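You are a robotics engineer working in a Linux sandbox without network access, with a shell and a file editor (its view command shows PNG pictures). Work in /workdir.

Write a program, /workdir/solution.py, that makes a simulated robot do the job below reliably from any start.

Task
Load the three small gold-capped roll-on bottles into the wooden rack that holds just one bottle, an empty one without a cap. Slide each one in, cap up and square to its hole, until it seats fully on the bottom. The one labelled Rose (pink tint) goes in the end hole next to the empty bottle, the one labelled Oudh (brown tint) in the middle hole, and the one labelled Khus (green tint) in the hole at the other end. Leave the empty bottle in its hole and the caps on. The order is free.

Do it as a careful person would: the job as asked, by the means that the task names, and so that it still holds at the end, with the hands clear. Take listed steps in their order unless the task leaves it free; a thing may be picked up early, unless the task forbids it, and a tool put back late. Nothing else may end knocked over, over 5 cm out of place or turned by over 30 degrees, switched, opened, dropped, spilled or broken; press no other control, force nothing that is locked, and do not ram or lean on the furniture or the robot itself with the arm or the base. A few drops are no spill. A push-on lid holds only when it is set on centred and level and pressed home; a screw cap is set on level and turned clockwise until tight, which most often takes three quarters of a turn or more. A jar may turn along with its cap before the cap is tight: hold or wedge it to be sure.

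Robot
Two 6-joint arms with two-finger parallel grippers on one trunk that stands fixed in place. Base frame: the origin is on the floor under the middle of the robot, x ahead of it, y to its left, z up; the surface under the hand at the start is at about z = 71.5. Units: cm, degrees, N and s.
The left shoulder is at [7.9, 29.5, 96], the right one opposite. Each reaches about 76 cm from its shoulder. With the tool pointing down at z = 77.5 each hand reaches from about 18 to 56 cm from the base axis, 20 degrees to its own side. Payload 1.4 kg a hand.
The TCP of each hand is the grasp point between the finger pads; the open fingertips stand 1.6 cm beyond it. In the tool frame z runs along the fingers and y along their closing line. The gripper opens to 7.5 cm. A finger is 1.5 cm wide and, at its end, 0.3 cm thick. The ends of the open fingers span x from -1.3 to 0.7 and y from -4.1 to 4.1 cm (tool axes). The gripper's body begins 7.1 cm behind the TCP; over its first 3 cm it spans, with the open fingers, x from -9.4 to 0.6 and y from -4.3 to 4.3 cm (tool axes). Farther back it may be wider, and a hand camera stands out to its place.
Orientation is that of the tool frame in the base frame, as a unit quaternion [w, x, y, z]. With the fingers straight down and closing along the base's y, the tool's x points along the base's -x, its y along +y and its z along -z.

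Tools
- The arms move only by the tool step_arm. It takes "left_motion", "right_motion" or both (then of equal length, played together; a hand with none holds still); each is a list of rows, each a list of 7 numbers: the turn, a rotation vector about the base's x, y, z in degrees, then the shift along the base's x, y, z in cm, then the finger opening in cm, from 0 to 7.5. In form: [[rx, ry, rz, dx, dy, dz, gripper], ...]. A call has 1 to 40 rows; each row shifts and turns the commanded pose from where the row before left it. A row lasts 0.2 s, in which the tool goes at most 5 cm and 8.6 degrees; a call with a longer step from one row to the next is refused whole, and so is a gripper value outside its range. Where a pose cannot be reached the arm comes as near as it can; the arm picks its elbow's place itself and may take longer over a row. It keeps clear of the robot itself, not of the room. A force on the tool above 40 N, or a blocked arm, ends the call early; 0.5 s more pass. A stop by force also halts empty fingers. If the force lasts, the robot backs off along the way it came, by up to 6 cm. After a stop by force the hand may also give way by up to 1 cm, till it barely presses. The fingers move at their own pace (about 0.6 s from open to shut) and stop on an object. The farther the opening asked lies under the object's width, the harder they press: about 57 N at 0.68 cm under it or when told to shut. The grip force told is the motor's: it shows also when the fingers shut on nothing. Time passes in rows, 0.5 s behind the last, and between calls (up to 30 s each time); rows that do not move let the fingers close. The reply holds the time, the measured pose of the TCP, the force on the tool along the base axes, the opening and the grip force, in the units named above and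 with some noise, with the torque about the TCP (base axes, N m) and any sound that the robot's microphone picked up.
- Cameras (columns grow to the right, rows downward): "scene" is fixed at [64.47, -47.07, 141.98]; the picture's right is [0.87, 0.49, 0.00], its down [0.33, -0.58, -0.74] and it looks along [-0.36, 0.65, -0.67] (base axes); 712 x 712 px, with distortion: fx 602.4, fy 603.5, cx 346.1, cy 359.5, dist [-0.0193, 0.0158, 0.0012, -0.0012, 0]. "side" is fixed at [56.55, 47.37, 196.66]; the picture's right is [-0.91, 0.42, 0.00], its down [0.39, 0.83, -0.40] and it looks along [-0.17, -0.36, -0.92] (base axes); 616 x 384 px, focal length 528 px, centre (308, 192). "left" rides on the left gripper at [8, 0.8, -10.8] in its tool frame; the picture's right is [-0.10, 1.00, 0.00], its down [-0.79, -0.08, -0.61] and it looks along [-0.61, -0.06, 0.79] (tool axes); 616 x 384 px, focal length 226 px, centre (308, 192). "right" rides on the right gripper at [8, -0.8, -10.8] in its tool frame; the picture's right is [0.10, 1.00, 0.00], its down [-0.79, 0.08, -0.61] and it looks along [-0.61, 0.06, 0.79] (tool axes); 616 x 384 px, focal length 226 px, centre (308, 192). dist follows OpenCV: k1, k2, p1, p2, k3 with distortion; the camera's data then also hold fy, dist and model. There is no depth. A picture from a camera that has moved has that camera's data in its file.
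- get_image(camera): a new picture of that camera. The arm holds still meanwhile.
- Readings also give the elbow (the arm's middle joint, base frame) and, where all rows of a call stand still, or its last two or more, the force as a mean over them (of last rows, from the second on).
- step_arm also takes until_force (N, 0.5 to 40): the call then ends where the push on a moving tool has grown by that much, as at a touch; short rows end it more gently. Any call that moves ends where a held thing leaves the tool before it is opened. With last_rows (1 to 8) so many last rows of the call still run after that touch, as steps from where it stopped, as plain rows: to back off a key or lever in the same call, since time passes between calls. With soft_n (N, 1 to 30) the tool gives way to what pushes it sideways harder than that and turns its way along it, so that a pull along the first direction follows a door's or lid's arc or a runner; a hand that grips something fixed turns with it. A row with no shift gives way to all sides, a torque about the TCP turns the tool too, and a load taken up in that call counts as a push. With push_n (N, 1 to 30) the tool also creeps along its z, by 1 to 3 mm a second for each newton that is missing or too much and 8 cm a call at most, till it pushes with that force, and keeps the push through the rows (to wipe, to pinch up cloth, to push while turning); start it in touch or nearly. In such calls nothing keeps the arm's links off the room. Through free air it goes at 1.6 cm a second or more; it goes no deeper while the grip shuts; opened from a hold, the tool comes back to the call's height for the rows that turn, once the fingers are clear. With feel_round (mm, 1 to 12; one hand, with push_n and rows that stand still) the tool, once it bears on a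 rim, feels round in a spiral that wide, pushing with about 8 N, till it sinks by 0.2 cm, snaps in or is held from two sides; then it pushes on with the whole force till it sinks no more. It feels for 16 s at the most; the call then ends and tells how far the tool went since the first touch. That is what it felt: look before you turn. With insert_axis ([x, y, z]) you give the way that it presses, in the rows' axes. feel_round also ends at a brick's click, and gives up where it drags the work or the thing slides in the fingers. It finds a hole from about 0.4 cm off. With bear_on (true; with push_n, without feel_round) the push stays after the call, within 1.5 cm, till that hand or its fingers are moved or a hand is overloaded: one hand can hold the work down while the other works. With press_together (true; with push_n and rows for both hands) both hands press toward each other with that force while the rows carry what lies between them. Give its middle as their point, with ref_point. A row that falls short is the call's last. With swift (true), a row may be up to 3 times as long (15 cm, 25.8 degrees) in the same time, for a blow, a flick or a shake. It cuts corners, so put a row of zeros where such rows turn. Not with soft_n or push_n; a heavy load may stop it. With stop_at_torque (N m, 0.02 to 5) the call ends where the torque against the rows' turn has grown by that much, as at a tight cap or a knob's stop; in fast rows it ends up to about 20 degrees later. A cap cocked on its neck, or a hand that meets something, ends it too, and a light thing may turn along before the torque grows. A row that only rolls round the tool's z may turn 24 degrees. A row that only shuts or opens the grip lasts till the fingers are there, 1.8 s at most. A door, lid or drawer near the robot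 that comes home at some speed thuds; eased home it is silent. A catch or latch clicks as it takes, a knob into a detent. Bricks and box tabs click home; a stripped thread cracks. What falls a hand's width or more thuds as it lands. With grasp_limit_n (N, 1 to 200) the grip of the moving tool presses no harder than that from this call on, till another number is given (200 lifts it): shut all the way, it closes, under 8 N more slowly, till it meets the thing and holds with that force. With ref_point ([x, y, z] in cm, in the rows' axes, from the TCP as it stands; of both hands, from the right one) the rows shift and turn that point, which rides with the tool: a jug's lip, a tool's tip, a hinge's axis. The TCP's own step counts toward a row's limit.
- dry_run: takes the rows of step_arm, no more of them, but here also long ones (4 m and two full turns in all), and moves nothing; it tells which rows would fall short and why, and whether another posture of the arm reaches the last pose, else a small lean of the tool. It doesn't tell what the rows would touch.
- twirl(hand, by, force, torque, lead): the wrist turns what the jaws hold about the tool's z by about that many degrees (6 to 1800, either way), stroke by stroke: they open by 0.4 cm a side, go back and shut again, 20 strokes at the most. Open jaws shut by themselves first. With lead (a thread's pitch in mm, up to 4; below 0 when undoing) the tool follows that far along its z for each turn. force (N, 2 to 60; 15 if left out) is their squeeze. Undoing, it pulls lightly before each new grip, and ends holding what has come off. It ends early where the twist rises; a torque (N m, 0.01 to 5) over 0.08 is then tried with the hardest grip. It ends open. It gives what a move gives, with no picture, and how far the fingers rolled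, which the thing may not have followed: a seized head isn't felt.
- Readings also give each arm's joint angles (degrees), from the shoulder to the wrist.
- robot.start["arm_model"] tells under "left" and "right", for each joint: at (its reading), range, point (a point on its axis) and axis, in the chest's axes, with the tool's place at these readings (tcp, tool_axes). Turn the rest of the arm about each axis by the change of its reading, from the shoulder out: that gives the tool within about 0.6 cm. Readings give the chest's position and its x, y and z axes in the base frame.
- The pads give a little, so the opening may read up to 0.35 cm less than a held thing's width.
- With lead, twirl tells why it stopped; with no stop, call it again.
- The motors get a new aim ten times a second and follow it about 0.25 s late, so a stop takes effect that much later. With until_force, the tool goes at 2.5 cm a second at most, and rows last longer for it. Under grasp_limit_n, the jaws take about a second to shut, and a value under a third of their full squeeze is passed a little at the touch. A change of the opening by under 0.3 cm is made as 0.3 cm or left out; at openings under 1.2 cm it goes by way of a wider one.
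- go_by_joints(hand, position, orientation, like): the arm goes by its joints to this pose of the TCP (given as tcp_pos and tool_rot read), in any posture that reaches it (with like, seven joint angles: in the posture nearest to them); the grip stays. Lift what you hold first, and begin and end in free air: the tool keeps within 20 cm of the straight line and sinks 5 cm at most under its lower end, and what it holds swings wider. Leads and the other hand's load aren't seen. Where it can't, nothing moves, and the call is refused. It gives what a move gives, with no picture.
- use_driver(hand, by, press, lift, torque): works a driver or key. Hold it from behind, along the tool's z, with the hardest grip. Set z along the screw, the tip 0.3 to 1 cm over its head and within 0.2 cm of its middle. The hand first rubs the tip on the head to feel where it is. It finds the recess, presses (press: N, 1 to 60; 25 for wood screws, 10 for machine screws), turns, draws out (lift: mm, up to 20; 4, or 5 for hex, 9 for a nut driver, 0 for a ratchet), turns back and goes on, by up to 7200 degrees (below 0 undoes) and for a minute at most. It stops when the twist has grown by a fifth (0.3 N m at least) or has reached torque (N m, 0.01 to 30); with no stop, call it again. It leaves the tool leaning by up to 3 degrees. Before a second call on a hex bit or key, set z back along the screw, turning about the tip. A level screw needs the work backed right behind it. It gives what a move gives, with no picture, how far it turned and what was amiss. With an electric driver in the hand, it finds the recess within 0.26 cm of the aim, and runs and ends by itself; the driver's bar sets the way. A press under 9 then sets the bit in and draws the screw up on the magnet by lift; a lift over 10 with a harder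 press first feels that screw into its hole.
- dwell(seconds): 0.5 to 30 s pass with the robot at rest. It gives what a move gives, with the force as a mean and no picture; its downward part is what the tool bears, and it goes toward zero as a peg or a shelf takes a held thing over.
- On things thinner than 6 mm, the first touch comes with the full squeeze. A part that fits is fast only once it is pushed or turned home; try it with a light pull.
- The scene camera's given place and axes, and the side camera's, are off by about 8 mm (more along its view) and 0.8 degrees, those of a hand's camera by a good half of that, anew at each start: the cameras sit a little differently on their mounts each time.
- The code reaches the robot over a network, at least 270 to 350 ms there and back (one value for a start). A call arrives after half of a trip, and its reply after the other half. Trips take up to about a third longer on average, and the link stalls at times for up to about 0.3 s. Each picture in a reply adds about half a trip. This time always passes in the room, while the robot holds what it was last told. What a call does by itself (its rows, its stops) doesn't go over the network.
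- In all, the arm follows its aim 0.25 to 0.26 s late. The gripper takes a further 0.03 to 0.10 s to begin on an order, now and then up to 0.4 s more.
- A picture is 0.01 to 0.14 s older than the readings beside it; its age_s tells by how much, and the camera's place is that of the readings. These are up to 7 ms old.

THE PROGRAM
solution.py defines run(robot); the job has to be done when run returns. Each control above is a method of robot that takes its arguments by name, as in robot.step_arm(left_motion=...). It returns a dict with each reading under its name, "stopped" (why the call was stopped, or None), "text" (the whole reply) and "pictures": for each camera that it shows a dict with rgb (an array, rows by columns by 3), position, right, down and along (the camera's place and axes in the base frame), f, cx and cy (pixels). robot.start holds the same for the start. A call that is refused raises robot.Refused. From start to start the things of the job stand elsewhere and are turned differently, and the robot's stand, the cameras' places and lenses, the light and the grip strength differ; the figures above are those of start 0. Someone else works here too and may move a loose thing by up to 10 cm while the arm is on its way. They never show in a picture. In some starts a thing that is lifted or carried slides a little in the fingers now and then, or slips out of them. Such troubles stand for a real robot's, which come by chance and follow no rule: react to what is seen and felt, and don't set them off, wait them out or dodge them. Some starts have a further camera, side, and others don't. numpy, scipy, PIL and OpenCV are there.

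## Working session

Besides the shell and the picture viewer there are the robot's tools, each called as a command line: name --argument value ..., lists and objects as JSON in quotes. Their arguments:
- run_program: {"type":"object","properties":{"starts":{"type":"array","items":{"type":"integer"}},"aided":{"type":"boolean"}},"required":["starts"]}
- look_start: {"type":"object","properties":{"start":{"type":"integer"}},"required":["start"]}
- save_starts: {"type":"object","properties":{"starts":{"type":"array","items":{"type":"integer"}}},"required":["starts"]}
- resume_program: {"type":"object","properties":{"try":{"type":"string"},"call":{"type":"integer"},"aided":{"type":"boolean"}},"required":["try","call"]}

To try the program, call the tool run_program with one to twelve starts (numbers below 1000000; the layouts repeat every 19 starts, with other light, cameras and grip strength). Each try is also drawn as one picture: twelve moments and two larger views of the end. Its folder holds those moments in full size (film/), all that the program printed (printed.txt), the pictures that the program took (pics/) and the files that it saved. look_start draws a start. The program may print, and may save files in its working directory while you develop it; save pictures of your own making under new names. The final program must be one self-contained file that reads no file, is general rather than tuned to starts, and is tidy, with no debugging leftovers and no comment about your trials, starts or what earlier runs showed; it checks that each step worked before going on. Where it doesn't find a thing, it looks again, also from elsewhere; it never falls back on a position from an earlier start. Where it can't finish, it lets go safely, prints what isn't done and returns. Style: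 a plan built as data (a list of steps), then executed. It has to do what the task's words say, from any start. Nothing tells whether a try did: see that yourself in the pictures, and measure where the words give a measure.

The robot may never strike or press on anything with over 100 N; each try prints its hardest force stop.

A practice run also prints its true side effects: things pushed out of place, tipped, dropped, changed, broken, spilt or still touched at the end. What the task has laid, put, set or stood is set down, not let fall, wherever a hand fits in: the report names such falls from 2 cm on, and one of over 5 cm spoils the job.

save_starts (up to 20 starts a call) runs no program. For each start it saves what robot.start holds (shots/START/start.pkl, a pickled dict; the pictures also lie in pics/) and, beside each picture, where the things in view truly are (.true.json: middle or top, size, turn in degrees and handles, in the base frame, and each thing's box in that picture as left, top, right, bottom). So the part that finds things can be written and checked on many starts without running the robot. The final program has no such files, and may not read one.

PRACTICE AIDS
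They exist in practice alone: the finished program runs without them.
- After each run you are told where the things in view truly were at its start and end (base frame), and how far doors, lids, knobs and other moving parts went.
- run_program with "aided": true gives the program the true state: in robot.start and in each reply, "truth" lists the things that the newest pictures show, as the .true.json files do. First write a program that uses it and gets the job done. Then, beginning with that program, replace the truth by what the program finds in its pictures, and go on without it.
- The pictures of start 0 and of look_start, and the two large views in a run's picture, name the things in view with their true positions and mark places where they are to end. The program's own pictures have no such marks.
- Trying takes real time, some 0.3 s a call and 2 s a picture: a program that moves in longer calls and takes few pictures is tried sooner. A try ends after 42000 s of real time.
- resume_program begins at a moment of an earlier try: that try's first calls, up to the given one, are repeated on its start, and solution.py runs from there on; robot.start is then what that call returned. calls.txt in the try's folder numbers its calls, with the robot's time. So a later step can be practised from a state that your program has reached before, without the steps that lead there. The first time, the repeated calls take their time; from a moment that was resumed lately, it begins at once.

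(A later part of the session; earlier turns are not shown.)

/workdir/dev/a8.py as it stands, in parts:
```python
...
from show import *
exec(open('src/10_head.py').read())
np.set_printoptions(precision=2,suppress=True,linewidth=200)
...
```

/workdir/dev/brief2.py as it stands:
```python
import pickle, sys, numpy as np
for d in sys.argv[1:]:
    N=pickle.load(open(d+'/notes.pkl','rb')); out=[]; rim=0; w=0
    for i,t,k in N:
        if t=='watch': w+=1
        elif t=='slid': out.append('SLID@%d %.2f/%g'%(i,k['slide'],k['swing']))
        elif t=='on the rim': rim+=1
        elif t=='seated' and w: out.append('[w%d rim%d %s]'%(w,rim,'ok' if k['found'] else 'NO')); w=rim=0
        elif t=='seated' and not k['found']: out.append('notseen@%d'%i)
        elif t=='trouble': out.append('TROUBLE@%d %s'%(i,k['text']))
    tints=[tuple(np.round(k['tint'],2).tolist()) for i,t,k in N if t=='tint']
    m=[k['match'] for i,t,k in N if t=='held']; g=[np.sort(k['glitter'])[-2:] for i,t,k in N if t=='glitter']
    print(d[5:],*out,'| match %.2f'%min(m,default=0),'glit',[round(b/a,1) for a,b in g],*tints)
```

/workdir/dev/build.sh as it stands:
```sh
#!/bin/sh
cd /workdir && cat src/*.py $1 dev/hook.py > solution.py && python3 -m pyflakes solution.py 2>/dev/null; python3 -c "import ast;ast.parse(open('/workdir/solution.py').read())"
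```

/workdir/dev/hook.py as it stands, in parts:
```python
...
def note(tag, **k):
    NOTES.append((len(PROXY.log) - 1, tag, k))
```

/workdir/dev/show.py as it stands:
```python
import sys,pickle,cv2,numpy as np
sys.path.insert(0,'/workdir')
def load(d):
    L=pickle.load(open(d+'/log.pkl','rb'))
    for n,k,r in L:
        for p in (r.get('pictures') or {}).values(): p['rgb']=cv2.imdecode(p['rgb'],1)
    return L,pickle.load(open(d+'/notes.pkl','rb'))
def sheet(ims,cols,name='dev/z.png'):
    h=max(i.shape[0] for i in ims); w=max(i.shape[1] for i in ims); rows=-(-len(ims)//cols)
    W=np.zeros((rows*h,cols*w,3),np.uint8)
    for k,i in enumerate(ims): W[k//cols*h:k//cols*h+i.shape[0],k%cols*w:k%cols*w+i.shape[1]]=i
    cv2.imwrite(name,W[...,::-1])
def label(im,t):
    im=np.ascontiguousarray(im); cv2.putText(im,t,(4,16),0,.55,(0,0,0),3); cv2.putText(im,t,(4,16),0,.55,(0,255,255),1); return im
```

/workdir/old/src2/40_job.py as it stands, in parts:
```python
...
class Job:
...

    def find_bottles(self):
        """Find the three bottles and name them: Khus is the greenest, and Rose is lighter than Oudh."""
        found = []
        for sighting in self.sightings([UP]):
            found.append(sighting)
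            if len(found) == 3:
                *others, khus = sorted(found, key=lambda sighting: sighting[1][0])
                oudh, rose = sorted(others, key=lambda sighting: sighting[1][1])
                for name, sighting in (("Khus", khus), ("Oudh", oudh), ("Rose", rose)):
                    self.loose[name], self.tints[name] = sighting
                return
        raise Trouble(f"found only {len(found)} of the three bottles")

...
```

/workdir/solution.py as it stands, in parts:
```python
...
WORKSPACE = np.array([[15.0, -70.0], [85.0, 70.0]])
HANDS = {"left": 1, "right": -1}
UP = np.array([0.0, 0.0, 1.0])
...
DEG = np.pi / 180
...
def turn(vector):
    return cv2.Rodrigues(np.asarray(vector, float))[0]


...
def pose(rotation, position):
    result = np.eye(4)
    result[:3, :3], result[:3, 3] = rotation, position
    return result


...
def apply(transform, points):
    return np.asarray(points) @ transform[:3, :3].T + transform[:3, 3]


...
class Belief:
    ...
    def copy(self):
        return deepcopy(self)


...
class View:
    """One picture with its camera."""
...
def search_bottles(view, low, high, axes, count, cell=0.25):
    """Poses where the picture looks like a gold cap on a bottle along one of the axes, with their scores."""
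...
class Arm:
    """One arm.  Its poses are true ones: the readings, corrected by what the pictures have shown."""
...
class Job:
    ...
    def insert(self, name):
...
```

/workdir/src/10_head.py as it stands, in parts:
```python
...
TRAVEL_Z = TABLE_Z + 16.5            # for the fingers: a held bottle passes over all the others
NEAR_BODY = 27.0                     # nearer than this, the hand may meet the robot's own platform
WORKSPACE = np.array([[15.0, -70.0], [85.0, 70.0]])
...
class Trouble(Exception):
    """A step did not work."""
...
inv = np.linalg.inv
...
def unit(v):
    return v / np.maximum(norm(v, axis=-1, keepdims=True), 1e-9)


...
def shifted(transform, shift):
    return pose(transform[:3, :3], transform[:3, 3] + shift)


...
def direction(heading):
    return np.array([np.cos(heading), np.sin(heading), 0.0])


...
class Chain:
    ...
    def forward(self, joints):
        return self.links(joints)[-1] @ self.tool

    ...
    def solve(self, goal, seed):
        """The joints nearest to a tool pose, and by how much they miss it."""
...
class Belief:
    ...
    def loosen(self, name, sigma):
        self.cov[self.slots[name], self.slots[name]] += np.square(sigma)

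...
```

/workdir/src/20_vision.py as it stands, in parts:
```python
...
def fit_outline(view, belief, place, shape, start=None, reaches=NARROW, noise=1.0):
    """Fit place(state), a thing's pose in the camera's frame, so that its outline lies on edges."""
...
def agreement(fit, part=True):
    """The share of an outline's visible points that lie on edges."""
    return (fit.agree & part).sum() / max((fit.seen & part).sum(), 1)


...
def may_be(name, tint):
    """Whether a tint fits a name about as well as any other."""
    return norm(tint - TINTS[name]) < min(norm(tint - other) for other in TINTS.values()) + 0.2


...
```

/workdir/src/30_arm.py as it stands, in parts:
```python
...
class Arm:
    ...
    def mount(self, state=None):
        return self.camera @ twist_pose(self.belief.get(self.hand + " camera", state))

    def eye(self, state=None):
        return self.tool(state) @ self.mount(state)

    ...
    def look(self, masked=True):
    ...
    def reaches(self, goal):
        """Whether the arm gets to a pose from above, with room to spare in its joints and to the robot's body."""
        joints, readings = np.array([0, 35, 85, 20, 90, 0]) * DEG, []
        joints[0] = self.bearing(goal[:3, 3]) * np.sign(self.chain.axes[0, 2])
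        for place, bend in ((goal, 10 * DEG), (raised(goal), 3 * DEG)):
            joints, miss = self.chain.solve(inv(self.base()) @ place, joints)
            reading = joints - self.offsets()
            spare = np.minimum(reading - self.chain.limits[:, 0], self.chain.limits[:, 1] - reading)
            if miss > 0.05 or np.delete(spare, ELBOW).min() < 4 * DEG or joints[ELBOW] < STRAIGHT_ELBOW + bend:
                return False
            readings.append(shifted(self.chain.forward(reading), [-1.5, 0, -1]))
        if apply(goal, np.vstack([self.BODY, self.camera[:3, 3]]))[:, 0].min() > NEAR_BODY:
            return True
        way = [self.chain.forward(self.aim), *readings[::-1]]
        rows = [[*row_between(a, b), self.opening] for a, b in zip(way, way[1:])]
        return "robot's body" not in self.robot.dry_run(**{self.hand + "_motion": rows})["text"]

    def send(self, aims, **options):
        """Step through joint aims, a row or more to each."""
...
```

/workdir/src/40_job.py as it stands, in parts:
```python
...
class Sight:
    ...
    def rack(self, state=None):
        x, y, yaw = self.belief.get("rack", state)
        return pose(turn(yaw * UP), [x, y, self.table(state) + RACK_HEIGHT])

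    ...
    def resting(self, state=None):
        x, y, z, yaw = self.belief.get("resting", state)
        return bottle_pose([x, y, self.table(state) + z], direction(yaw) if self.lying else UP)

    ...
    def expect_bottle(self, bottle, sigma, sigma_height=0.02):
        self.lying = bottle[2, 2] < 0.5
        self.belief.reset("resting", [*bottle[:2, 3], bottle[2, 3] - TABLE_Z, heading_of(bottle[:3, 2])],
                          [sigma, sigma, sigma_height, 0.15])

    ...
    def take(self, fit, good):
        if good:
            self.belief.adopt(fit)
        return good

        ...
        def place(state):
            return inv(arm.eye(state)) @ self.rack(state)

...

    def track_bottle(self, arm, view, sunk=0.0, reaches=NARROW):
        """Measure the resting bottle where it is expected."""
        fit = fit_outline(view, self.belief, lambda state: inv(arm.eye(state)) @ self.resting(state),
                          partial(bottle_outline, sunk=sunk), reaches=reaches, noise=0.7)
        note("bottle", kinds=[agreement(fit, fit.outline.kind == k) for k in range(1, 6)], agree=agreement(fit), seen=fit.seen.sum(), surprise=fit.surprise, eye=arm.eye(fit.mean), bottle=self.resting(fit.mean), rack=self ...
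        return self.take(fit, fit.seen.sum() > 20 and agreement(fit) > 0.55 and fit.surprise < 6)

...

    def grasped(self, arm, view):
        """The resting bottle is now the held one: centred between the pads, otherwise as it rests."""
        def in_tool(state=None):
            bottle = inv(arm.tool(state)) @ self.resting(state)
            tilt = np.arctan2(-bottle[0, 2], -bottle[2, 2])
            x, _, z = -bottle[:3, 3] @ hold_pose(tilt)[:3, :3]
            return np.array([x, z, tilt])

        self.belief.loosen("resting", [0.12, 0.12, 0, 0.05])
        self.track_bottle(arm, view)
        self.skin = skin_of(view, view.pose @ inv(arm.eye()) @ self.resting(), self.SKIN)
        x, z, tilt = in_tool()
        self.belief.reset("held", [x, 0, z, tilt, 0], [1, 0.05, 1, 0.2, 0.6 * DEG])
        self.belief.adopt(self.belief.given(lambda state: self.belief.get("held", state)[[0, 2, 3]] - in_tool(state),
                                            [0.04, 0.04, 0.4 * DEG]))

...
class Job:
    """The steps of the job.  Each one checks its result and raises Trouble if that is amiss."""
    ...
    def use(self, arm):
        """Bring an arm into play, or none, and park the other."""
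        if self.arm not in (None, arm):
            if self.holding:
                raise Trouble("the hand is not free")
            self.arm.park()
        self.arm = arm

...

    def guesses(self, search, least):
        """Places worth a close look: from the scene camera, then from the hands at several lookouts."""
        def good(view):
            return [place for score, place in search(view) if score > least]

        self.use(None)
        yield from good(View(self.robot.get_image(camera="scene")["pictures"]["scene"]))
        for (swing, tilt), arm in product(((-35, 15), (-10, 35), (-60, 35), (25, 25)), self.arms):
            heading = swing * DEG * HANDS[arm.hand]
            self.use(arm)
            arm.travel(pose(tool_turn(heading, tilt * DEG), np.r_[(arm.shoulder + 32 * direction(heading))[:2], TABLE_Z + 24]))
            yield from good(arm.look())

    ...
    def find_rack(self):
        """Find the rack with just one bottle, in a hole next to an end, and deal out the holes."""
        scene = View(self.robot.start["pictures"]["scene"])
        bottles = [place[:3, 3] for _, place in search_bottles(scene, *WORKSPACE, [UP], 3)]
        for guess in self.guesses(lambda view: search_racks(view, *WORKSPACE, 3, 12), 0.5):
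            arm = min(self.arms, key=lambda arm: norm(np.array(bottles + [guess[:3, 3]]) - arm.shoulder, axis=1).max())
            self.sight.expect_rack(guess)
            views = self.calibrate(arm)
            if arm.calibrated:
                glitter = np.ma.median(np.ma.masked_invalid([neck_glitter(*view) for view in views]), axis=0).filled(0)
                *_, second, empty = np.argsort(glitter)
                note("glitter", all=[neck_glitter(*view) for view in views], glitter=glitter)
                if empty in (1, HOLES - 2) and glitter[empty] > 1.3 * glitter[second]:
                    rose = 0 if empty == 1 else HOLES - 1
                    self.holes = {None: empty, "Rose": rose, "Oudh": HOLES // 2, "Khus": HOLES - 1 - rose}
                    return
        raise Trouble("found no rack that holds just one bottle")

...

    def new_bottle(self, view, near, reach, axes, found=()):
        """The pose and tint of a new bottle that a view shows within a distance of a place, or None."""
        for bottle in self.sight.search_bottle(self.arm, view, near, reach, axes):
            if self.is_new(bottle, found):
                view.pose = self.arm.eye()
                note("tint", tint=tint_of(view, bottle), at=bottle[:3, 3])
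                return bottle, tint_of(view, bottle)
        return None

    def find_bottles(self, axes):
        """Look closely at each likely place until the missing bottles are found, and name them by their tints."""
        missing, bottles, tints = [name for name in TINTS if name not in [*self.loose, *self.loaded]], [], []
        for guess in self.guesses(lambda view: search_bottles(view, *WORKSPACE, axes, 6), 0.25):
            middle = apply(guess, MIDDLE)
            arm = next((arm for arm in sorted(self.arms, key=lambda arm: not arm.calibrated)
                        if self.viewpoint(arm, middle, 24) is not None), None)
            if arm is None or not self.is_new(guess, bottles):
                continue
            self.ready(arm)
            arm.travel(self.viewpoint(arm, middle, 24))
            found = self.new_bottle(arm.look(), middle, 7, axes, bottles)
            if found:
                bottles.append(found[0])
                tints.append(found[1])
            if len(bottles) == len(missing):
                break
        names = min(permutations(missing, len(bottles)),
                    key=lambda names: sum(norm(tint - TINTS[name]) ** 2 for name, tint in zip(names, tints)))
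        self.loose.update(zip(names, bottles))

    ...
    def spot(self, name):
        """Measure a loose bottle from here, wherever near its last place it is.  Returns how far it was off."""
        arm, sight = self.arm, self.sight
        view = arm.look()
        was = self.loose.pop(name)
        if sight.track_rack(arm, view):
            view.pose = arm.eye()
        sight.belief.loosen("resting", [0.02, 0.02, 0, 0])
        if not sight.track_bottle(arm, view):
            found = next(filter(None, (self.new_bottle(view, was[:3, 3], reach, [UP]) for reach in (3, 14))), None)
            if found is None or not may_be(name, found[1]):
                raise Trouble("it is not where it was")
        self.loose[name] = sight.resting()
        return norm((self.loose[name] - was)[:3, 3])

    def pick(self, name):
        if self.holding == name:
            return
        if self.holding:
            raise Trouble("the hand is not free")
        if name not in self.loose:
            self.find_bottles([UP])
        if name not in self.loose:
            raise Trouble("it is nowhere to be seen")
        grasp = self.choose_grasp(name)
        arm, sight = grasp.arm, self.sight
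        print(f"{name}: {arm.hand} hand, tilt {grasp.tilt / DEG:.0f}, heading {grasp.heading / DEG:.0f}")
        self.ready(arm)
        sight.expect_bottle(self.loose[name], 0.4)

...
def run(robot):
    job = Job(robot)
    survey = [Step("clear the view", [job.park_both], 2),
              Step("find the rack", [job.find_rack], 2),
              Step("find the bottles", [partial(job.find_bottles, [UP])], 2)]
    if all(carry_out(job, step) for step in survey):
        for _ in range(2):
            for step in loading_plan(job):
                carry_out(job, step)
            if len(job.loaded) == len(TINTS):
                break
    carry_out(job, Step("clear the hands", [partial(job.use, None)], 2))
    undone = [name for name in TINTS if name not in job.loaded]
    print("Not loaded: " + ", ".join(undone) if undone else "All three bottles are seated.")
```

View /workdir/dev/z.png

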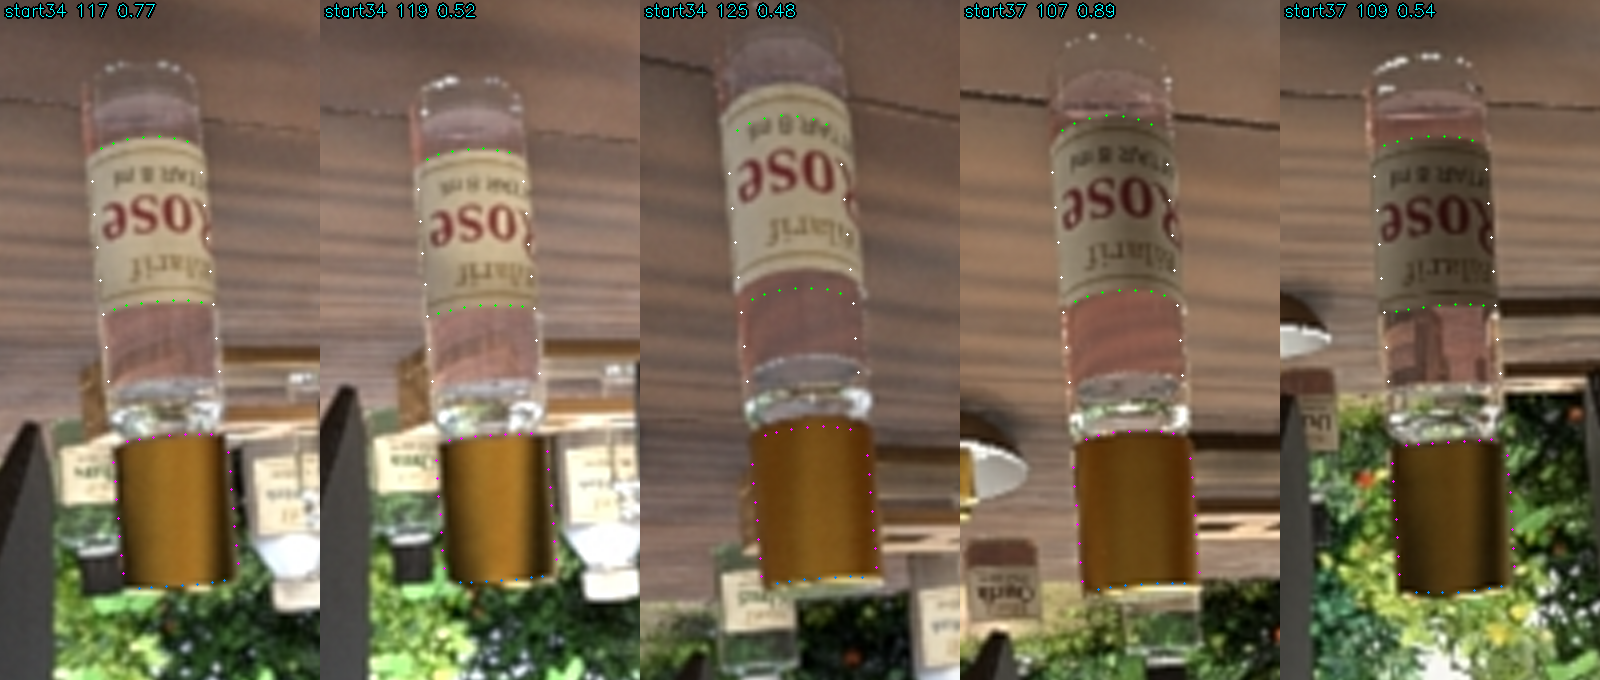

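```bash
cd /workdir && cat > dev/a31.py <<'EOF'
import sys,glob; sys.path.insert(0,'dev')
from show import *
from solution import *
np.set_printoptions(precision=1,suppress=True,linewidth=200)
for d in ['runs/012_start29','runs/012_start31','runs/010_start21']:
    L,N=load(d); st=L[0][2]
    out={}
    last={h:pose(Rotation.from_quat(np.roll(st[h+'_tool_rot'],-1)).as_matrix(),st[h+'_tcp_pos']) for h in HANDS}
    for n,k,r in L[1:]:
        if n in('step_arm','go_by_joints'):
            last={h:pose(Rotation.from_quat(np.roll(r[h+'_tool_rot'],-1)).as_matrix(),r[h+'_tcp_pos']) for h in HANDS}
        if n=='dry_run':
            h=list(k)[0].split('_')[0]; T=last[h].copy()
            for row in k[h+'_motion']: T=pose(turn(np.array(row[:3])*DEG)@T[:3,:3],T[:3,3]+row[3:6])
            x=apply(T,np.vstack([Arm.BODY,[8,.8,-10.8]]))[:,0].min()+1.5
            out.setdefault((h,"robot's body" in r['text']),[]).append(x)
    print(d,{k:(len(v),np.percentile(v,[0,10,50,90,100])) for k,v in out.items()})
for d in sorted(glob.glob('runs/012_*')):
    L,N=load(d); p=[r for n,k,r in L if n=='get_image' and k['camera']=='scene'][0]['pictures']['scene']
    print(d[-7:],[(round(float(s),2),b[:2,3].round().tolist()) for s,b in search_bottles(View(p),*WORKSPACE,[UP],5)])
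EOF
python3 dev/a31.py
```

```text
runs/012_start29 {('left', False): (37, array([16.6, 17.7, 20.8, 23.5, 25.6])), ('left', True): (148, array([ 8.6,  9.1, 14.8, 17.5, 20.5])), ('right', True): (107, array([ 8.6,  9. , 12.5, 16.9, 17.3]))}
runs/012_start31 {('right', False): (25, array([14.2, 16.8, 21.2, 25.5, 26.6])), ('right', True): (87, array([ 9.2, 11.4, 15.3, 18.2, 18.9])), ('left', False): (43, array([12.5, 15. , 20.9, 24.3, 26.5])), ('left', True): (12, array([14.4, 15.7, 17.5, 19.7, 20. ]))}
runs/010_start21 {('left', False): (96, array([16.9, 17.7, 19.1, 21.7, 25.5])), ('left', True): (893, array([10.1, 10.6, 14.9, 18.4, 20.1])), ('right', True): (317, array([10.9, 11.7, 14.7, 18.2, 18.9])), ('right', False): (26, array([18.4, 18.6, 18.9, 19. , 19.1]))}
start27 [(0.95, [66.0, 23.0]), (0.9, [56.0, 18.0]), (0.84, [51.0, 9.0]), (0.45, [76.0, 2.0]), (0.29, [74.0, 4.0])]
start28 [(0.94, [66.0, 4.0]), (0.82, [56.0, -1.0]), (0.52, [52.0, -10.0]), (0.38, [76.0, -12.0]), (0.27, [76.0, -17.0])]
start29 [(0.95, [40.0, 2.0]), (0.79, [45.0, 11.0]), (0.65, [54.0, 16.0]), (0.36, [26.0, -15.0]), (0.35, [30.0, -10.0])]
start30 [(1.0, [61.0, 9.0]), (0.94, [52.0, 4.0]), (0.8, [47.0, -5.0]), (0.46, [72.0, -11.0]), (0.27, [69.0, -9.0])]
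start31 [(1.01, [40.0, -5.0]), (0.93, [54.0, 9.0]), (0.86, [46.0, 4.0]), (0.84, [63.0, -3.0]), (0.55, [66.0, -2.0])]
start32 [(0.91, [48.0, 0.0]), (0.89, [53.0, 10.0]), (0.85, [62.0, 15.0]), (0.7, [74.0, 3.0]), (0.52, [72.0, 5.0])]
start33 [(1.05, [66.0, 20.0]), (1.04, [56.0, 15.0]), (1.03, [52.0, 6.0]), (0.35, [79.0, 0.0]), (0.32, [75.0, 2.0])]
start34 [(0.76, [74.0, 18.0]), (0.76, [64.0, 13.0]), (0.73, [59.0, 4.0]), (0.1, [55.0, -1.0]), (0.09, [57.0, -3.0])]
start35 [(0.72, [48.0, 0.0]), (0.62, [53.0, 10.0]), (0.58, [62.0, 15.0]), (0.45, [76.0, 1.0]), (0.4, [72.0, 2.0])]
start36 [(0.9, [51.0, 4.0]), (0.82, [56.0, 13.0]), (0.68, [65.0, 18.0]), (0.65, [78.0, 4.0]), (0.42, [76.0, 7.0])]
start37 [(0.74, [58.0, 6.0]), (0.58, [63.0, 14.0]), (0.54, [40.0, -70.0]), (0.48, [72.0, 19.0]), (0.36, [83.0, 5.0])]
start38 [(0.97, [54.0, 18.0]), (0.97, [63.0, 23.0]), (0.97, [48.0, 8.0]), (0.69, [71.0, 9.0]), (0.6, [31.0, -70.0])]
```

```bash
cd /workdir && python3 - <<'EOF'
p='src/40_job.py'; s=open(p).read()
def rep(a,b,cnt=1):
    global s
    assert s.count(a)>=1,(a)
    s=s.replace(a,b,cnt)
a=s.index("    def track_bottle(self"); b=s.index("    def grasped(self")
s=s[:a]+'''    def fit_bottle(self, arm, view, sunk=0.0):
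        """The fit of the resting bottle where it is expected, and how good it is."""
        fit = fit_outline(view, self.belief, lambda state: inv(arm.eye(state)) @ self.resting(state),
                          partial(bottle_outline, sunk=sunk), noise=0.7)
        note("bottle", kinds=[agreement(fit, fit.outline.kind == k) for k in range(1, 6)], agree=agreement(fit), seen=fit.seen.sum(), surprise=fit.surprise, eye=arm.eye(fit.mean), bottle=self.resting(fit.mean), rack=self.rack(fit.mean), width=arm.width, mount=arm.mount())
        return fit, agreement(fit) * (fit.seen.sum() > 20 and fit.surprise < 6)

    def track_bottle(self, arm, view, sunk=0.0):
        fit, quality = self.fit_bottle(arm, view, sunk)
        return self.take(fit, quality > 0.55)

    def search_bottle(self, arm, view, near, reach, least):
        """The bottles within a distance of a place, each one becoming the resting bottle in its turn."""
        for score, guess in search_bottles(view, near[:2] - reach, near[:2] + reach, [UP], 4):
            note("guess", score=score, at=guess[:3, 3], axis=guess[:3, 2])
            if score < 0.2:
                break
            away, fits = unit((guess - view.pose)[:3, 3] * [1, 1, 0]), []
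            for depth in (0, -1, 1, -2, 2, 3):
                self.expect_bottle(shifted(guess, depth * away), 0.6)
                fits.append(self.fit_bottle(arm, view))
            fit, quality = max(fits, key=lambda option: option[1])
            if self.take(fit, quality > least):
                yield self.resting()

'''+s[b:]
rep('''    def new_bottle(self, view, near, reach, axes, found=()):''','''    def new_bottle(self, view, near, reach, found=(), least=0.6):''')
rep("self.sight.search_bottle(self.arm, view, near, reach, axes)","self.sight.search_bottle(self.arm, view, near, reach, least)")
rep("self.new_bottle(arm.look(), middle, 7, axes, bottles)","self.new_bottle(arm.look(), middle, 7, bottles)")
rep("def find_bottles(self, axes):","def find_bottles(self):")
rep("search_bottles(view, *WORKSPACE, axes, 6), 0.25","search_bottles(view, *WORKSPACE, [UP], 6), 0.25")
rep("self.find_bottles([UP])","self.find_bottles()")
rep("partial(job.find_bottles, [UP])","job.find_bottles")
a=s.index('        sight.belief.loosen("resting", [0.02'); b=s.index("        self.loose[name] = sight.resting()\n        return norm")
s=s[:a]+'''        sight.belief.loosen("resting", [0.06, 0.06, 0, 0])
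        fit, quality = sight.fit_bottle(arm, view)
        for reach in (3, 14) if quality < 0.72 else ():
            found = self.new_bottle(view, was[:3, 3], reach, least=max(0.6, quality + 0.12))
            if found and may_be(name, found[1]):
                break
        else:
            if not sight.take(fit, quality > 0.48):
                raise Trouble("it is not where it was")
'''+s[b:]
rep('''        scene = View(self.robot.start["pictures"]["scene"])
        bottles = [place[:3, 3] for _, place in search_bottles(scene, *WORKSPACE, [UP], 3)]
''','''        bottles = [place[:3, 3] for _, place in search_bottles(self.scene(), *WORKSPACE, [UP], 2)]
''')
rep('''        self.use(None)
        yield from good(View(self.robot.get_image(camera="scene")["pictures"]["scene"]))
''','''        yield from good(self.scene())
''')
rep('''    def guesses(self, search, least):''','''    def scene(self):
        self.use(None)
        return View(self.robot.get_image(camera="scene")["pictures"]["scene"])

    def guesses(self, search, least):''')
open(p,'w').write(s)
p='src/30_arm.py'; s=open(p).read()
rep('''        if apply(goal, np.vstack([self.BODY, self.camera[:3, 3]]))[:, 0].min() > NEAR_BODY:
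            return True
''','''        nearest = apply(goal, np.vstack([self.BODY, self.camera[:3, 3]]))[:, 0].min()
        if not NEAR_BODY[0] < nearest < NEAR_BODY[1]:
            return nearest > NEAR_BODY[0]
''')
open(p,'w').write(s)
p='src/10_head.py'; s=open(p).read()
rep("NEAR_BODY = 27.0                     # nearer than this, the hand may meet the robot's own platform","NEAR_BODY = (14.0, 27.0)             # the x within which the hand may meet the robot's own platform")
open(p,'w').write(s)
EOF
cat > dev/p11.py <<'EOF'


# dev: inject troubles to exercise the recovery code
_carry, _pick, _insert, _watch = carry_out, Job.pick, Job.insert, Job.watch
SEEN = set()
RNG = np.random.default_rng()
def once(k):
    if k in SEEN: return False
    SEEN.add(k); return True
def pick(self, name):
    if name == "Khus" and once("a"):
        d = RNG.uniform(4, 10) * direction(RNG.uniform(0, 6.3)); print("  inject bottle offset", d)
        self.loose[name] = shifted(self.loose[name], d)
    if name == "Rose" and once("d"):
        d = RNG.uniform(1, 4) * direction(RNG.uniform(1.5, 4.5)); print("  inject bottle offset", d)
        self.loose[name] = shifted(self.loose[name], d)
    _pick(self, name)
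    if name == "Oudh" and once("b"):
        print("  inject slip")
        self.robot.step_arm(**{self.arm.hand + "_motion": [[0] * 6 + [2.6]]})
        self.robot.step_arm(**{self.arm.hand + "_motion": [[0, 0, 0, 0, 0, 2, 2.6]] * 2})
        self.robot.step_arm(**{self.arm.hand + "_motion": [[0] * 6 + [0]]})
        self.arm.aim, _ = self.arm.chain.solve(shifted(self.arm.chain.forward(self.arm.aim), 4 * UP), self.arm.aim)
        self.arm.send([self.arm.aim])
def insert(self, name):
    if name in ("Khus", "Rose") and once("c" + name):
        d = RNG.uniform(3, 10) * direction(RNG.uniform(-1.5, 1.5) if name == "Khus" else RNG.uniform(0, 6.3)); print("  inject rack offset", d)
        self.sight.belief.mean[self.sight.belief.slots["rack"]] += [d[0], d[1], RNG.uniform(-.2, .2)]
    _insert(self, name)
Job.pick, Job.insert = pick, insert
EOF
dev/build.sh dev/p11.py
```

```text
(no output)
```

run_program --starts '[7,2,9,13]' --aided true

```text
start 7: the program ran to its end; ended at 374 s after 252 calls; force stops 0; side effects: none; picture: runs/013_start7/film.png
truly, at the start (base frame, cm): labelled roll-on bottle middle [72.8, 19.1, 74.8], turned -135.0 degrees; first sales rack hole top [51.8, -2.0, 72.3], turned -135.0 degrees; labelled roll-on bottle middle [63.6, 14.1, 74.8], turned -135.0 degrees; third sales rack hole top [46.7, -7.1, 72.3], turned -135.0 degrees; labelled roll-on bottle middle [58.7, 4.9, 74.8], turned -135.0 degrees; fifth sales rack hole top [41.6, -12.2, 72.3], turned -135.0 degrees; roll-on bottle middle [49.2, -4.5, 75.6], turned -135.0 degrees; sales rack middle [46.7, -7.1, 73.0], turned -135.0 degrees; tester card middle [44.5, -36.1, 71.5], turned -131.0 degrees; gold cap middle [58.7, 4.9, 78.1], turned -135.0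 degrees; gold cap middle [63.6, 14.1, 78.1], turned -135.0 degrees; tester card middle [38.2, -43.8, 71.5], turned -140.0 degrees; felt pen middle [65.4, -14.3, 71.9], turned -37.0 degrees; syringe plunger middle [69.8, -19.8, 72.4], slid to -0.0 (shut 0.0, open 5.8); gold cap middle [72.8, 19.1, 78.1], turned -135.0 degrees; syringe middle [71.2, -18.6, 72.4], turned -141.0 degrees
truly, at the end (base frame, cm): labelled roll-on bottle middle [52.3, -2.5, 75.6], turned -129.0 degrees; first sales rack hole top [52.2, -2.4, 72.3], turned -134.0 degrees; labelled roll-on bottle middle [47.3, -7.6, 75.6], turned -141.0 degrees; third sales rack hole top [47.1, -7.5, 72.3], turned -134.0 degrees; labelled roll-on bottle middle [42.1, -12.8, 75.6], turned -140.0 degrees; fifth sales rack hole top [42.1, -12.6, 72.3], turned -134.0 degrees; roll-on bottle middle [49.7, -4.9, 75.6], turned -134.0 degrees; small glass beaker middle [29.0, -54.4, 74.4], turned -135.0 degrees; sponge middle [22.3, -64.0, 72.8]; tester card middle [38.2, -43.8, 71.5], turned -140.0 degrees; small steel funnel middle [39.2, -58.3, 73.5], turned -135.0 degrees; atomiser button middle [42.4, -69.3, 81.3], slid to -0.0 (shut 0.0, open 0.6); tester card middle [44.5, -36.1, 71.5], turned -131.0 degrees; rose water atomiser middle [42.4, -69.3, 75.8], turned -135.0 degrees; kitchen scale middle [12.7, -77.1, 72.4], turned -135.0 degrees
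truly, parts that move: syringe plunger slides from 0 (shut) to 58 (open) mm: -0 at the start, -0 to -0 on the way, -0 at the end; atomiser button slides from 0 (shut) to 6 (open) mm: -0 at the start, -0 to -0 on the way, -0 at the end
  inject bottle offset [4.   1.06 0.  ]
Khus: left hand, tilt 38, heading -43
load Khus: it has been moved
Khus: left hand, tilt 30, heading -45
  inject rack offset [ 1.42 -3.56  0.  ]
load Khus: the rack has been moved
Oudh: left hand, tilt 34, heading -36
  inject slip
load Oudh: it has slipped out
Oudh: left hand, tilt 30, heading -25
  inject bottle offset [-2.85  0.56  0.  ]
Rose: left hand, tilt 46, heading -29
load Rose: it has been moved
Rose: left hand, tilt 50, heading -19
  inject rack offset [-7.31 -3.67  0.  ]
load Rose: the rack has been moved
All three bottles are seated.

start 2: the program ran to its end; ended at 327 s after 388 calls; force stops 0; side effects: none; picture: runs/013_start2/film.png
truly, at the start (base frame, cm): labelled roll-on bottle middle [55.2, 15.6, 74.8], turned -135.0 degrees; first sales rack hole top [34.1, -5.5, 72.3], turned -135.0 degrees; labelled roll-on bottle middle [46.0, 10.6, 74.8], turned -135.0 degrees; third sales rack hole top [29.0, -10.6, 72.3], turned -135.0 degrees; labelled roll-on bottle middle [41.0, 1.4, 74.8], turned -135.0 degrees; fifth sales rack hole top [23.9, -15.7, 72.3], turned -135.0 degrees; roll-on bottle middle [31.5, -8.1, 75.6], turned -135.0 degrees; sales rack middle [29.0, -10.6, 73.0], turned -135.0 degrees; gold cap middle [41.0, 1.4, 78.1], turned -135.0 degrees; felt pen middle [47.8, -17.9, 71.9], turned -37.0 degrees; gold cap middle [46.0, 10.6, 78.1], turned -135.0 degrees; syringe plunger middle [52.1, -23.3, 72.4], slid to -0.0 (shut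 0.0, open 5.8); syringe middle [53.5, -22.2, 72.4], turned -141.0 degrees; roller plug middle [57.0, -7.4, 72.5], turned 62.0 degrees; tester card middle [26.9, -39.6, 71.5], turned -131.0 degrees; steel plug dish middle [58.7, -8.5, 72.3], turned -135.0 degrees
truly, at the end (base frame, cm): labelled roll-on bottle middle [34.3, -5.7, 75.6], turned -143.0 degrees; first sales rack hole top [34.1, -5.6, 72.3], turned -135.0 degrees; labelled roll-on bottle middle [29.1, -10.8, 75.6], turned -140.0 degrees; third sales rack hole top [29.0, -10.7, 72.3], turned -135.0 degrees; labelled roll-on bottle middle [24.0, -16.0, 75.6], turned -135.0 degrees; fifth sales rack hole top [24.0, -15.8, 72.3], turned -135.0 degrees; roll-on bottle middle [31.6, -8.1, 75.6], turned -135.0 degrees; tester card middle [20.5, -47.4, 71.5], turned -140.0 degrees; tester card middle [26.9, -39.6, 71.5], turned -131.0 degrees; small glass beaker middle [11.3, -58.0, 74.4], turned -135.0 degrees; small steel funnel middle [21.6, -61.9, 73.5], turned -135.0 degrees; atomiser button middle [24.8, -72.8, 81.3], slid to -0.0 (shut 0.0, open 0.6); roll-on bottle middle [55.7, -45.3, 87.8], turned -115.0 degrees; rose water atomiser middle [24.8, -72.8, 75.8], turned -135.0 degrees; gold cap middle [24.0, -16.0, 78.9], turned -135.0 degrees; sponge middle [4.6, -67.5, 72.8]
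truly, parts that move: syringe plunger slides from 0 (shut) to 58 (open) mm: -0 at the start, -0 to -0 on the way, -0 at the end; atomiser button slides from 0 (shut) to 6 (open) mm: -0 at the start, -0 to -0 on the way, -0 at the end
  inject bottle offset [ 3.86 -4.84  0.  ]
Khus: left hand, tilt 46, heading -70
load Khus: it has been moved
Khus: left hand, tilt 30, heading -78
  inject rack offset [5.54 7.34 0.  ]
load Khus: the rack has been moved
Oudh: left hand, tilt 30, heading -45
  inject slip
load Oudh: it has slipped out
Oudh: left hand, tilt 30, heading -45
  inject bottle offset [0.01 1.63 0.  ]
Rose: left hand, tilt 30, heading -33
  inject rack offset [-3.32  2.29  0.  ]
load Rose: the rack has been moved
All three bottles are seated.

start 9: the program ran to its end; ended at 344 s after 234 calls; force stops 0; side effects: none; picture: runs/013_start9/film.png
truly, at the start (base frame, cm): labelled roll-on bottle middle [65.8, 4.9, 74.8], turned -135.0 degrees; first sales rack hole top [44.7, -16.1, 72.3], turned -135.0 degrees; labelled roll-on bottle middle [56.6, 0.0, 74.8], turned -135.0 degrees; third sales rack hole top [39.6, -21.2, 72.3], turned -135.0 degrees; labelled roll-on bottle middle [51.6, -9.2, 74.8], turned -135.0 degrees; fifth sales rack hole top [34.5, -26.3, 72.3], turned -135.0 degrees; roll-on bottle middle [42.1, -18.7, 75.6], turned -135.0 degrees; sales rack middle [39.6, -21.2, 73.0], turned -135.0 degrees; gold cap middle [51.6, -9.2, 78.1], turned -135.0 degrees; gold cap middle [56.6, 0.0, 78.1], turned -135.0 degrees; felt pen middle [58.4, -28.5, 71.9], turned -37.0 degrees
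truly, at the end (base frame, cm): labelled roll-on bottle middle [44.8, -16.3, 75.6], turned -144.0 degrees; first sales rack hole top [44.7, -16.1, 72.3], turned -135.0 degrees; labelled roll-on bottle middle [39.7, -21.4, 75.6], turned -123.0 degrees; third sales rack hole top [39.6, -21.3, 72.3], turned -135.0 degrees; labelled roll-on bottle middle [34.6, -26.6, 75.6], turned -137.0 degrees; fifth sales rack hole top [34.6, -26.4, 72.3], turned -135.0 degrees; roll-on bottle middle [42.2, -18.7, 75.6], turned -135.0 degrees; tester card middle [31.1, -58.0, 71.5], turned -140.0 degrees; gold cap middle [34.6, -26.6, 78.9], turned -137.0 degrees; tester card middle [37.5, -50.2, 71.5], turned -131.0 degrees; small glass beaker middle [21.9, -68.6, 74.4], turned -135.0 degrees; gold cap middle [39.7, -21.4, 78.9], turned -123.0 degrees; small steel funnel middle [32.2, -72.5, 73.5], turned -135.0 degrees; sales rack middle [39.6, -21.3, 73.0], turned -135.0 degrees; sponge middle [15.2, -78.1, 72.8]; atomiser button middle [35.4, -83.4, 81.3], slid to -0.0 (shut 0.0, open 0.6)
truly, parts that move: syringe plunger slides from 0 (shut) to 58 (open) mm: -0 at the start, -0 to -0 on the way, -0 at the end; atomiser button slides from 0 (shut) to 6 (open) mm: -0 at the start, -0 to -0 on the way, -0 at the end
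  inject bottle offset [-1.28  7.41  0.  ]
Khus: left hand, tilt 38, heading -57
load Khus: it has been moved
Khus: left hand, tilt 38, heading -52
  inject rack offset [ 2.52 -8.5   0.  ]
load Khus: its hole is out of reach
load Khus: its hole is out of reach
load Khus: its hole is out of reach
Oudh: left hand, tilt 54, heading -51
  inject slip
load Oudh: it has slipped out
Oudh: left hand, tilt 54, heading -52
load Oudh: the rack has been moved
  inject bottle offset [-0.96 -0.34  0.  ]
Rose: left hand, tilt 38, heading -34
  inject rack offset [-0.31  7.97  0.  ]
load Rose: the rack has been moved
Khus: left hand, tilt 38, heading -52
All three bottles are seated.

start 13: the program ran to its end; ended at 334 s after 248 calls; force stops 0; side effects: none; picture: runs/013_start13/film.png
truly, at the start (base frame, cm): labelled roll-on bottle middle [62.2, 15.6, 74.8], turned -135.0 degrees; first sales rack hole top [41.2, -5.5, 72.3], turned -135.0 degrees; labelled roll-on bottle middle [53.0, 10.6, 74.8], turned -135.0 degrees; third sales rack hole top [36.1, -10.6, 72.3], turned -135.0 degrees; labelled roll-on bottle middle [48.1, 1.4, 74.8], turned -135.0 degrees; fifth sales rack hole top [31.0, -15.7, 72.3], turned -135.0 degrees; roll-on bottle middle [38.6, -8.1, 75.6], turned -135.0 degrees; gold cap middle [53.0, 10.6, 78.1], turned -135.0 degrees; gold cap middle [48.1, 1.4, 78.1], turned -135.0 degrees; gold cap middle [62.2, 15.6, 78.1], turned -135.0 degrees; sales rack middle [36.1, -10.6, 73.0], turned -135.0 degrees; felt pen middle [54.8, -17.9, 71.9], turned -37.0 degrees; tester card middle [33.9, -39.6, 71.5], turned -131.0 degrees; syringe plunger middle [59.2, -23.3, 72.4], slid to -0.0 (shut 0.0, open 5.8); syringe middle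 [60.6, -22.2, 72.4], turned -141.0 degrees; roller plug middle [64.0, -7.4, 72.5], turned 62.0 degrees
truly, at the end (base frame, cm): labelled roll-on bottle middle [41.5, -5.8, 75.6], turned -136.0 degrees; first sales rack hole top [41.4, -5.7, 72.3], turned -135.0 degrees; labelled roll-on bottle middle [36.4, -11.0, 75.6], turned -136.0 degrees; third sales rack hole top [36.3, -10.8, 72.3], turned -135.0 degrees; labelled roll-on bottle middle [31.2, -16.0, 75.6], turned -143.0 degrees; fifth sales rack hole top [31.1, -15.8, 72.3], turned -135.0 degrees; roll-on bottle middle [38.8, -8.2, 75.6], turned -135.0 degrees; small glass beaker middle [18.4, -58.0, 74.4], turned -135.0 degrees; tester card middle [27.6, -47.4, 71.5], turned -140.0 degrees; small steel funnel middle [28.6, -61.9, 73.5], turned -135.0 degrees; tester card middle [33.9, -39.6, 71.5], turned -131.0 degrees; atomiser button middle [31.8, -72.8, 81.3], slid to -0.0 (shut 0.0, open 0.6); sponge middle [11.7, -67.5, 72.8]; rose water atomiser middle [31.8, -72.8, 75.8], turned -135.0 degrees; gold cap middle [31.2, -16.0, 78.9], turned -143.0 degrees; roll-on bottle middle [62.7, -45.3, 87.8], turned -115.0 degrees
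truly, parts that move: syringe plunger slides from 0 (shut) to 58 (open) mm: -0 at the start, -0 to -0 on the way, -0 at the end; atomiser button slides from 0 (shut) to 6 (open) mm: -0 at the start, -0 to -0 on the way, -0 at the end
  inject bottle offset [4.83 4.   0.  ]
Khus: left hand, tilt 30, heading -37
load Khus: it has been moved
Khus: left hand, tilt 30, heading -34
  inject rack offset [ 7.02 -0.45  0.  ]
load Khus: the rack has been moved
Oudh: left hand, tilt 30, heading -42
  inject slip
load Oudh: it has slipped out
Oudh: left hand, tilt 30, heading -42
  inject bottle offset [-1.44 -0.09  0.  ]
Rose: left hand, tilt 30, heading -45
load Rose: the fingers do not get round its cap
Rose: left hand, tilt 30, heading -34
  inject rack offset [5.21 1.85 0.  ]
load Rose: the rack has been moved
All three bottles are seated.
```

```bash
cd /workdir && sed -i 's/tuple(np.round(k\[.tint.\],2).tolist())/"%.2f,%.2f"%tuple(k["tint"])/; s/\[round(b\/a,1) for a,b in g\]/*["%.1f"%(b\/a) for a,b in g]/' dev/brief2.py && python3 dev/brief2.py runs/013_* | cut -c1-400; python3 - <<'EOF'
import pickle,numpy as np
np.set_printoptions(precision=2,suppress=True,linewidth=200)
N=pickle.load(open('runs/013_start13/notes.pkl','rb')); L=pickle.load(open('runs/013_start13/log.pkl','rb'))
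e=[i for i,t,k in N if t=='trouble' and 'round' in k['text']][0]
for i in range(e-18,e+12):
    n,k,r=L[i]
    if n=='step_arm': print(i,len(k['left_motion']),np.sum(k['left_motion'],0)[:6],'j',np.delete(r['left_joint angles'],2),'tcp',np.array(r['left_tcp_pos']),'F',np.array(r['left_contact_force']))
    for j,t,kk in N:
        if j==i and t=='pick miss': print('    miss',kk['miss'])
EOF
```

```text
013_start13 TROUBLE@43 it has been moved TROUBLE@70 the rack has been moved [w9 rim0 ok] TROUBLE@125 it has slipped out [w8 rim0 ok] TROUBLE@191 the fingers do not get round its cap TROUBLE@211 the rack has been moved [w14 rim1 ok] | match 0.96 glit 4.0 -0.12,0.01 -0.07,-0.57 0.25,-0.34 0.27,-0.37 -0.06,-0.54 -0.17,-0.03
013_start2 TROUBLE@153 it has been moved TROUBLE@205 the rack has been moved [w8 rim0 ok] TROUBLE@269 it has slipped out [w7 rim0 ok] TROUBLE@361 the rack has been moved [w8 rim0 ok] | match 0.92 glit 4.4 -0.23,-0.14 -0.26,-0.80 0.30,-0.57 0.33,-0.39 -0.21,-0.80 -0.21,-0.09
013_start7 TROUBLE@26 it has been moved TROUBLE@46 the rack has been moved [w26 rim3 ok] TROUBLE@119 it has slipped out [w33 rim3 ok] TROUBLE@210 it has been moved SLID@228 2.50/0 TROUBLE@228 the rack has been moved [w8 rim0 ok] | match 0.65 glit 5.0 -0.16,-0.78 0.32,-0.43 -0.24,-0.25 0.28,-0.45 -0.23,-0.70 -0.25,-0.15
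013_start9 TROUBLE@35 it has been moved TROUBLE@55 its hole is out of reach TROUBLE@57 its hole is out of reach TROUBLE@59 its hole is out of reach TROUBLE@84 it has slipped out TROUBLE@105 the rack has been moved [w8 rim0 ok] SLID@141 0.85/0 TROUBLE@143 the rack has been moved [w11 rim0 ok] [w17 rim1 ok] | match 0.86 glit 5.6 -0.17,-0.13 0.27,-0.41 -0.14,-0.51 0.29,-0.34 -0.32,-0.64 -0.11,-0.52 -
173 6 [-0.65 -0.47 -0.04  0.22 -0.14  4.97] j [54.4 42.6 84.2 24.7 96.6  9.9] tcp [ 36.49 -10.55  82.4 ] F [-1.   0.5 -1.6]
175 21 [ 1.02  1.82 -2.81 22.53 27.75 -0.48] j [ 11.4  54.2  59.2  41.4  75.2 -30.4] tcp [59.61 17.03 83.84] F [ 1.4 -0.4  2.2]
177 7 [ 0.07  0.41  0.16  2.74 -1.51 -3.11] j [ 12.3  67.5  40.8  47.1  75.2 -29.7] tcp [62.27 15.52 80.64] F [-1.5  0.6  2. ]
179 6 [ 0.26 -0.14 -0.47 -0.05 -0.08 -3.3 ] j [ 12.4  69.3  44.4  41.3  75.2 -29.9] tcp [62.38 15.46 77.54] F [0.8 0.1 2. ]
    miss [ 0.09 -0.13  0.16]
181 3 [-0.63  0.51 -0.32 -0.18 -0.2  -0.32] j [ 12.5  69.3  46.1  40.2  75.  -29.9] tcp [62.02 15.33 76.81] F [-0.7  0.3  0.2]
    miss [-0.43  0.21 -0.34]
183 4 [ 0.48 -0.39  0.88  0.28  0.15  0.37] j [ 12.5  69.9  44.5  41.3  75.3 -29.4] tcp [62.16 15.38 76.91] F [-5.6  1.3  0.9]
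    miss [-0.31  0.14 -0.33]
185 4 [ 0.03 -1.76 -0.54  0.54 -0.03  1.5 ] j [ 12.6  69.9  43.3  41.6  75.4 -29.8] tcp [62.6  15.28 77.58] F [14.2 -2.4 -1.2]
    miss [ 0.24 -0.12  0.  ]
187 3 [ 0.26  1.17  0.   -0.48  0.11 -0.14] j [ 12.5  69.5  44.6  42.   75.6 -29.9] tcp [62.01 15.51 77.16] F [ 0.6  0.7 -0.8]
    miss [-0.41  0.14 -0.03]
189 4 [-1.05 -1.66  0.29  0.72 -0.34  0.26] j [ 12.4  69.6  43.3  41.5  75.3 -29.8] tcp [62.81 15.31 77.86] F [ 0.9 -0.1  0.1]
    miss [ 0.6  -0.22  0.21]
191 5 [ 0.52  0.23  0.23 -0.12  0.18 -0.2 ] j [ 12.5  69.6  43.7  41.2  75.5 -29.5] tcp [62.69 15.35 77.7 ] F [-11.9   2.5   1. ]
192 10 [ 0.19  1.11  0.16 -0.36  0.06  9.13] j [ 12.6  71.8  16.5  66.1  75.5 -29.4] tcp [62.45 15.31 87.56] F [-2.4  0.2  0.3]
194 7 [ 0.37  0.97 11.1  -1.76  1.58 -4.58] j [ 12.4  56.6  54.9  41.   80.4 -19.6] tcp [60.81 16.61 83.84] F [-5.4  0.2  0.8]
196 6 [ 0.    0.03 -0.42  1.41 -1.35 -3.1 ] j [ 13.   63.9  48.1  40.7  80.6 -19.1] tcp [62.22 15.66 80.78] F [ 0.8 -0.6  0.7]
198 6 [ 0.03 -0.09 -0.85 -0.06 -0.29 -3.21] j [ 13.1  66.6  49.9  36.   80.5 -19.3] tcp [62.38 15.5  77.63] F [ 1.5 -0.5  1.6]
    miss [ 0.19 -0.16  0.22]
200 4 [-0.5   0.53 -0.3  -0.18 -0.16 -0.37] j [ 13.3  67.4  49.8  35.9  80.3 -19.7] tcp [62.2  15.28 76.96] F [-2.9  0.8  1.5]
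    miss [-0.21  0.1  -0.32]
202 4 [ 0.67 -0.19  1.1   0.27  0.21  0.69] j [ 13.4  67.4  49.6  36.6  80.8 -19.2] tcp [62.01 15.35 76.95] F [ 2.  -0.2 -0.9]
```

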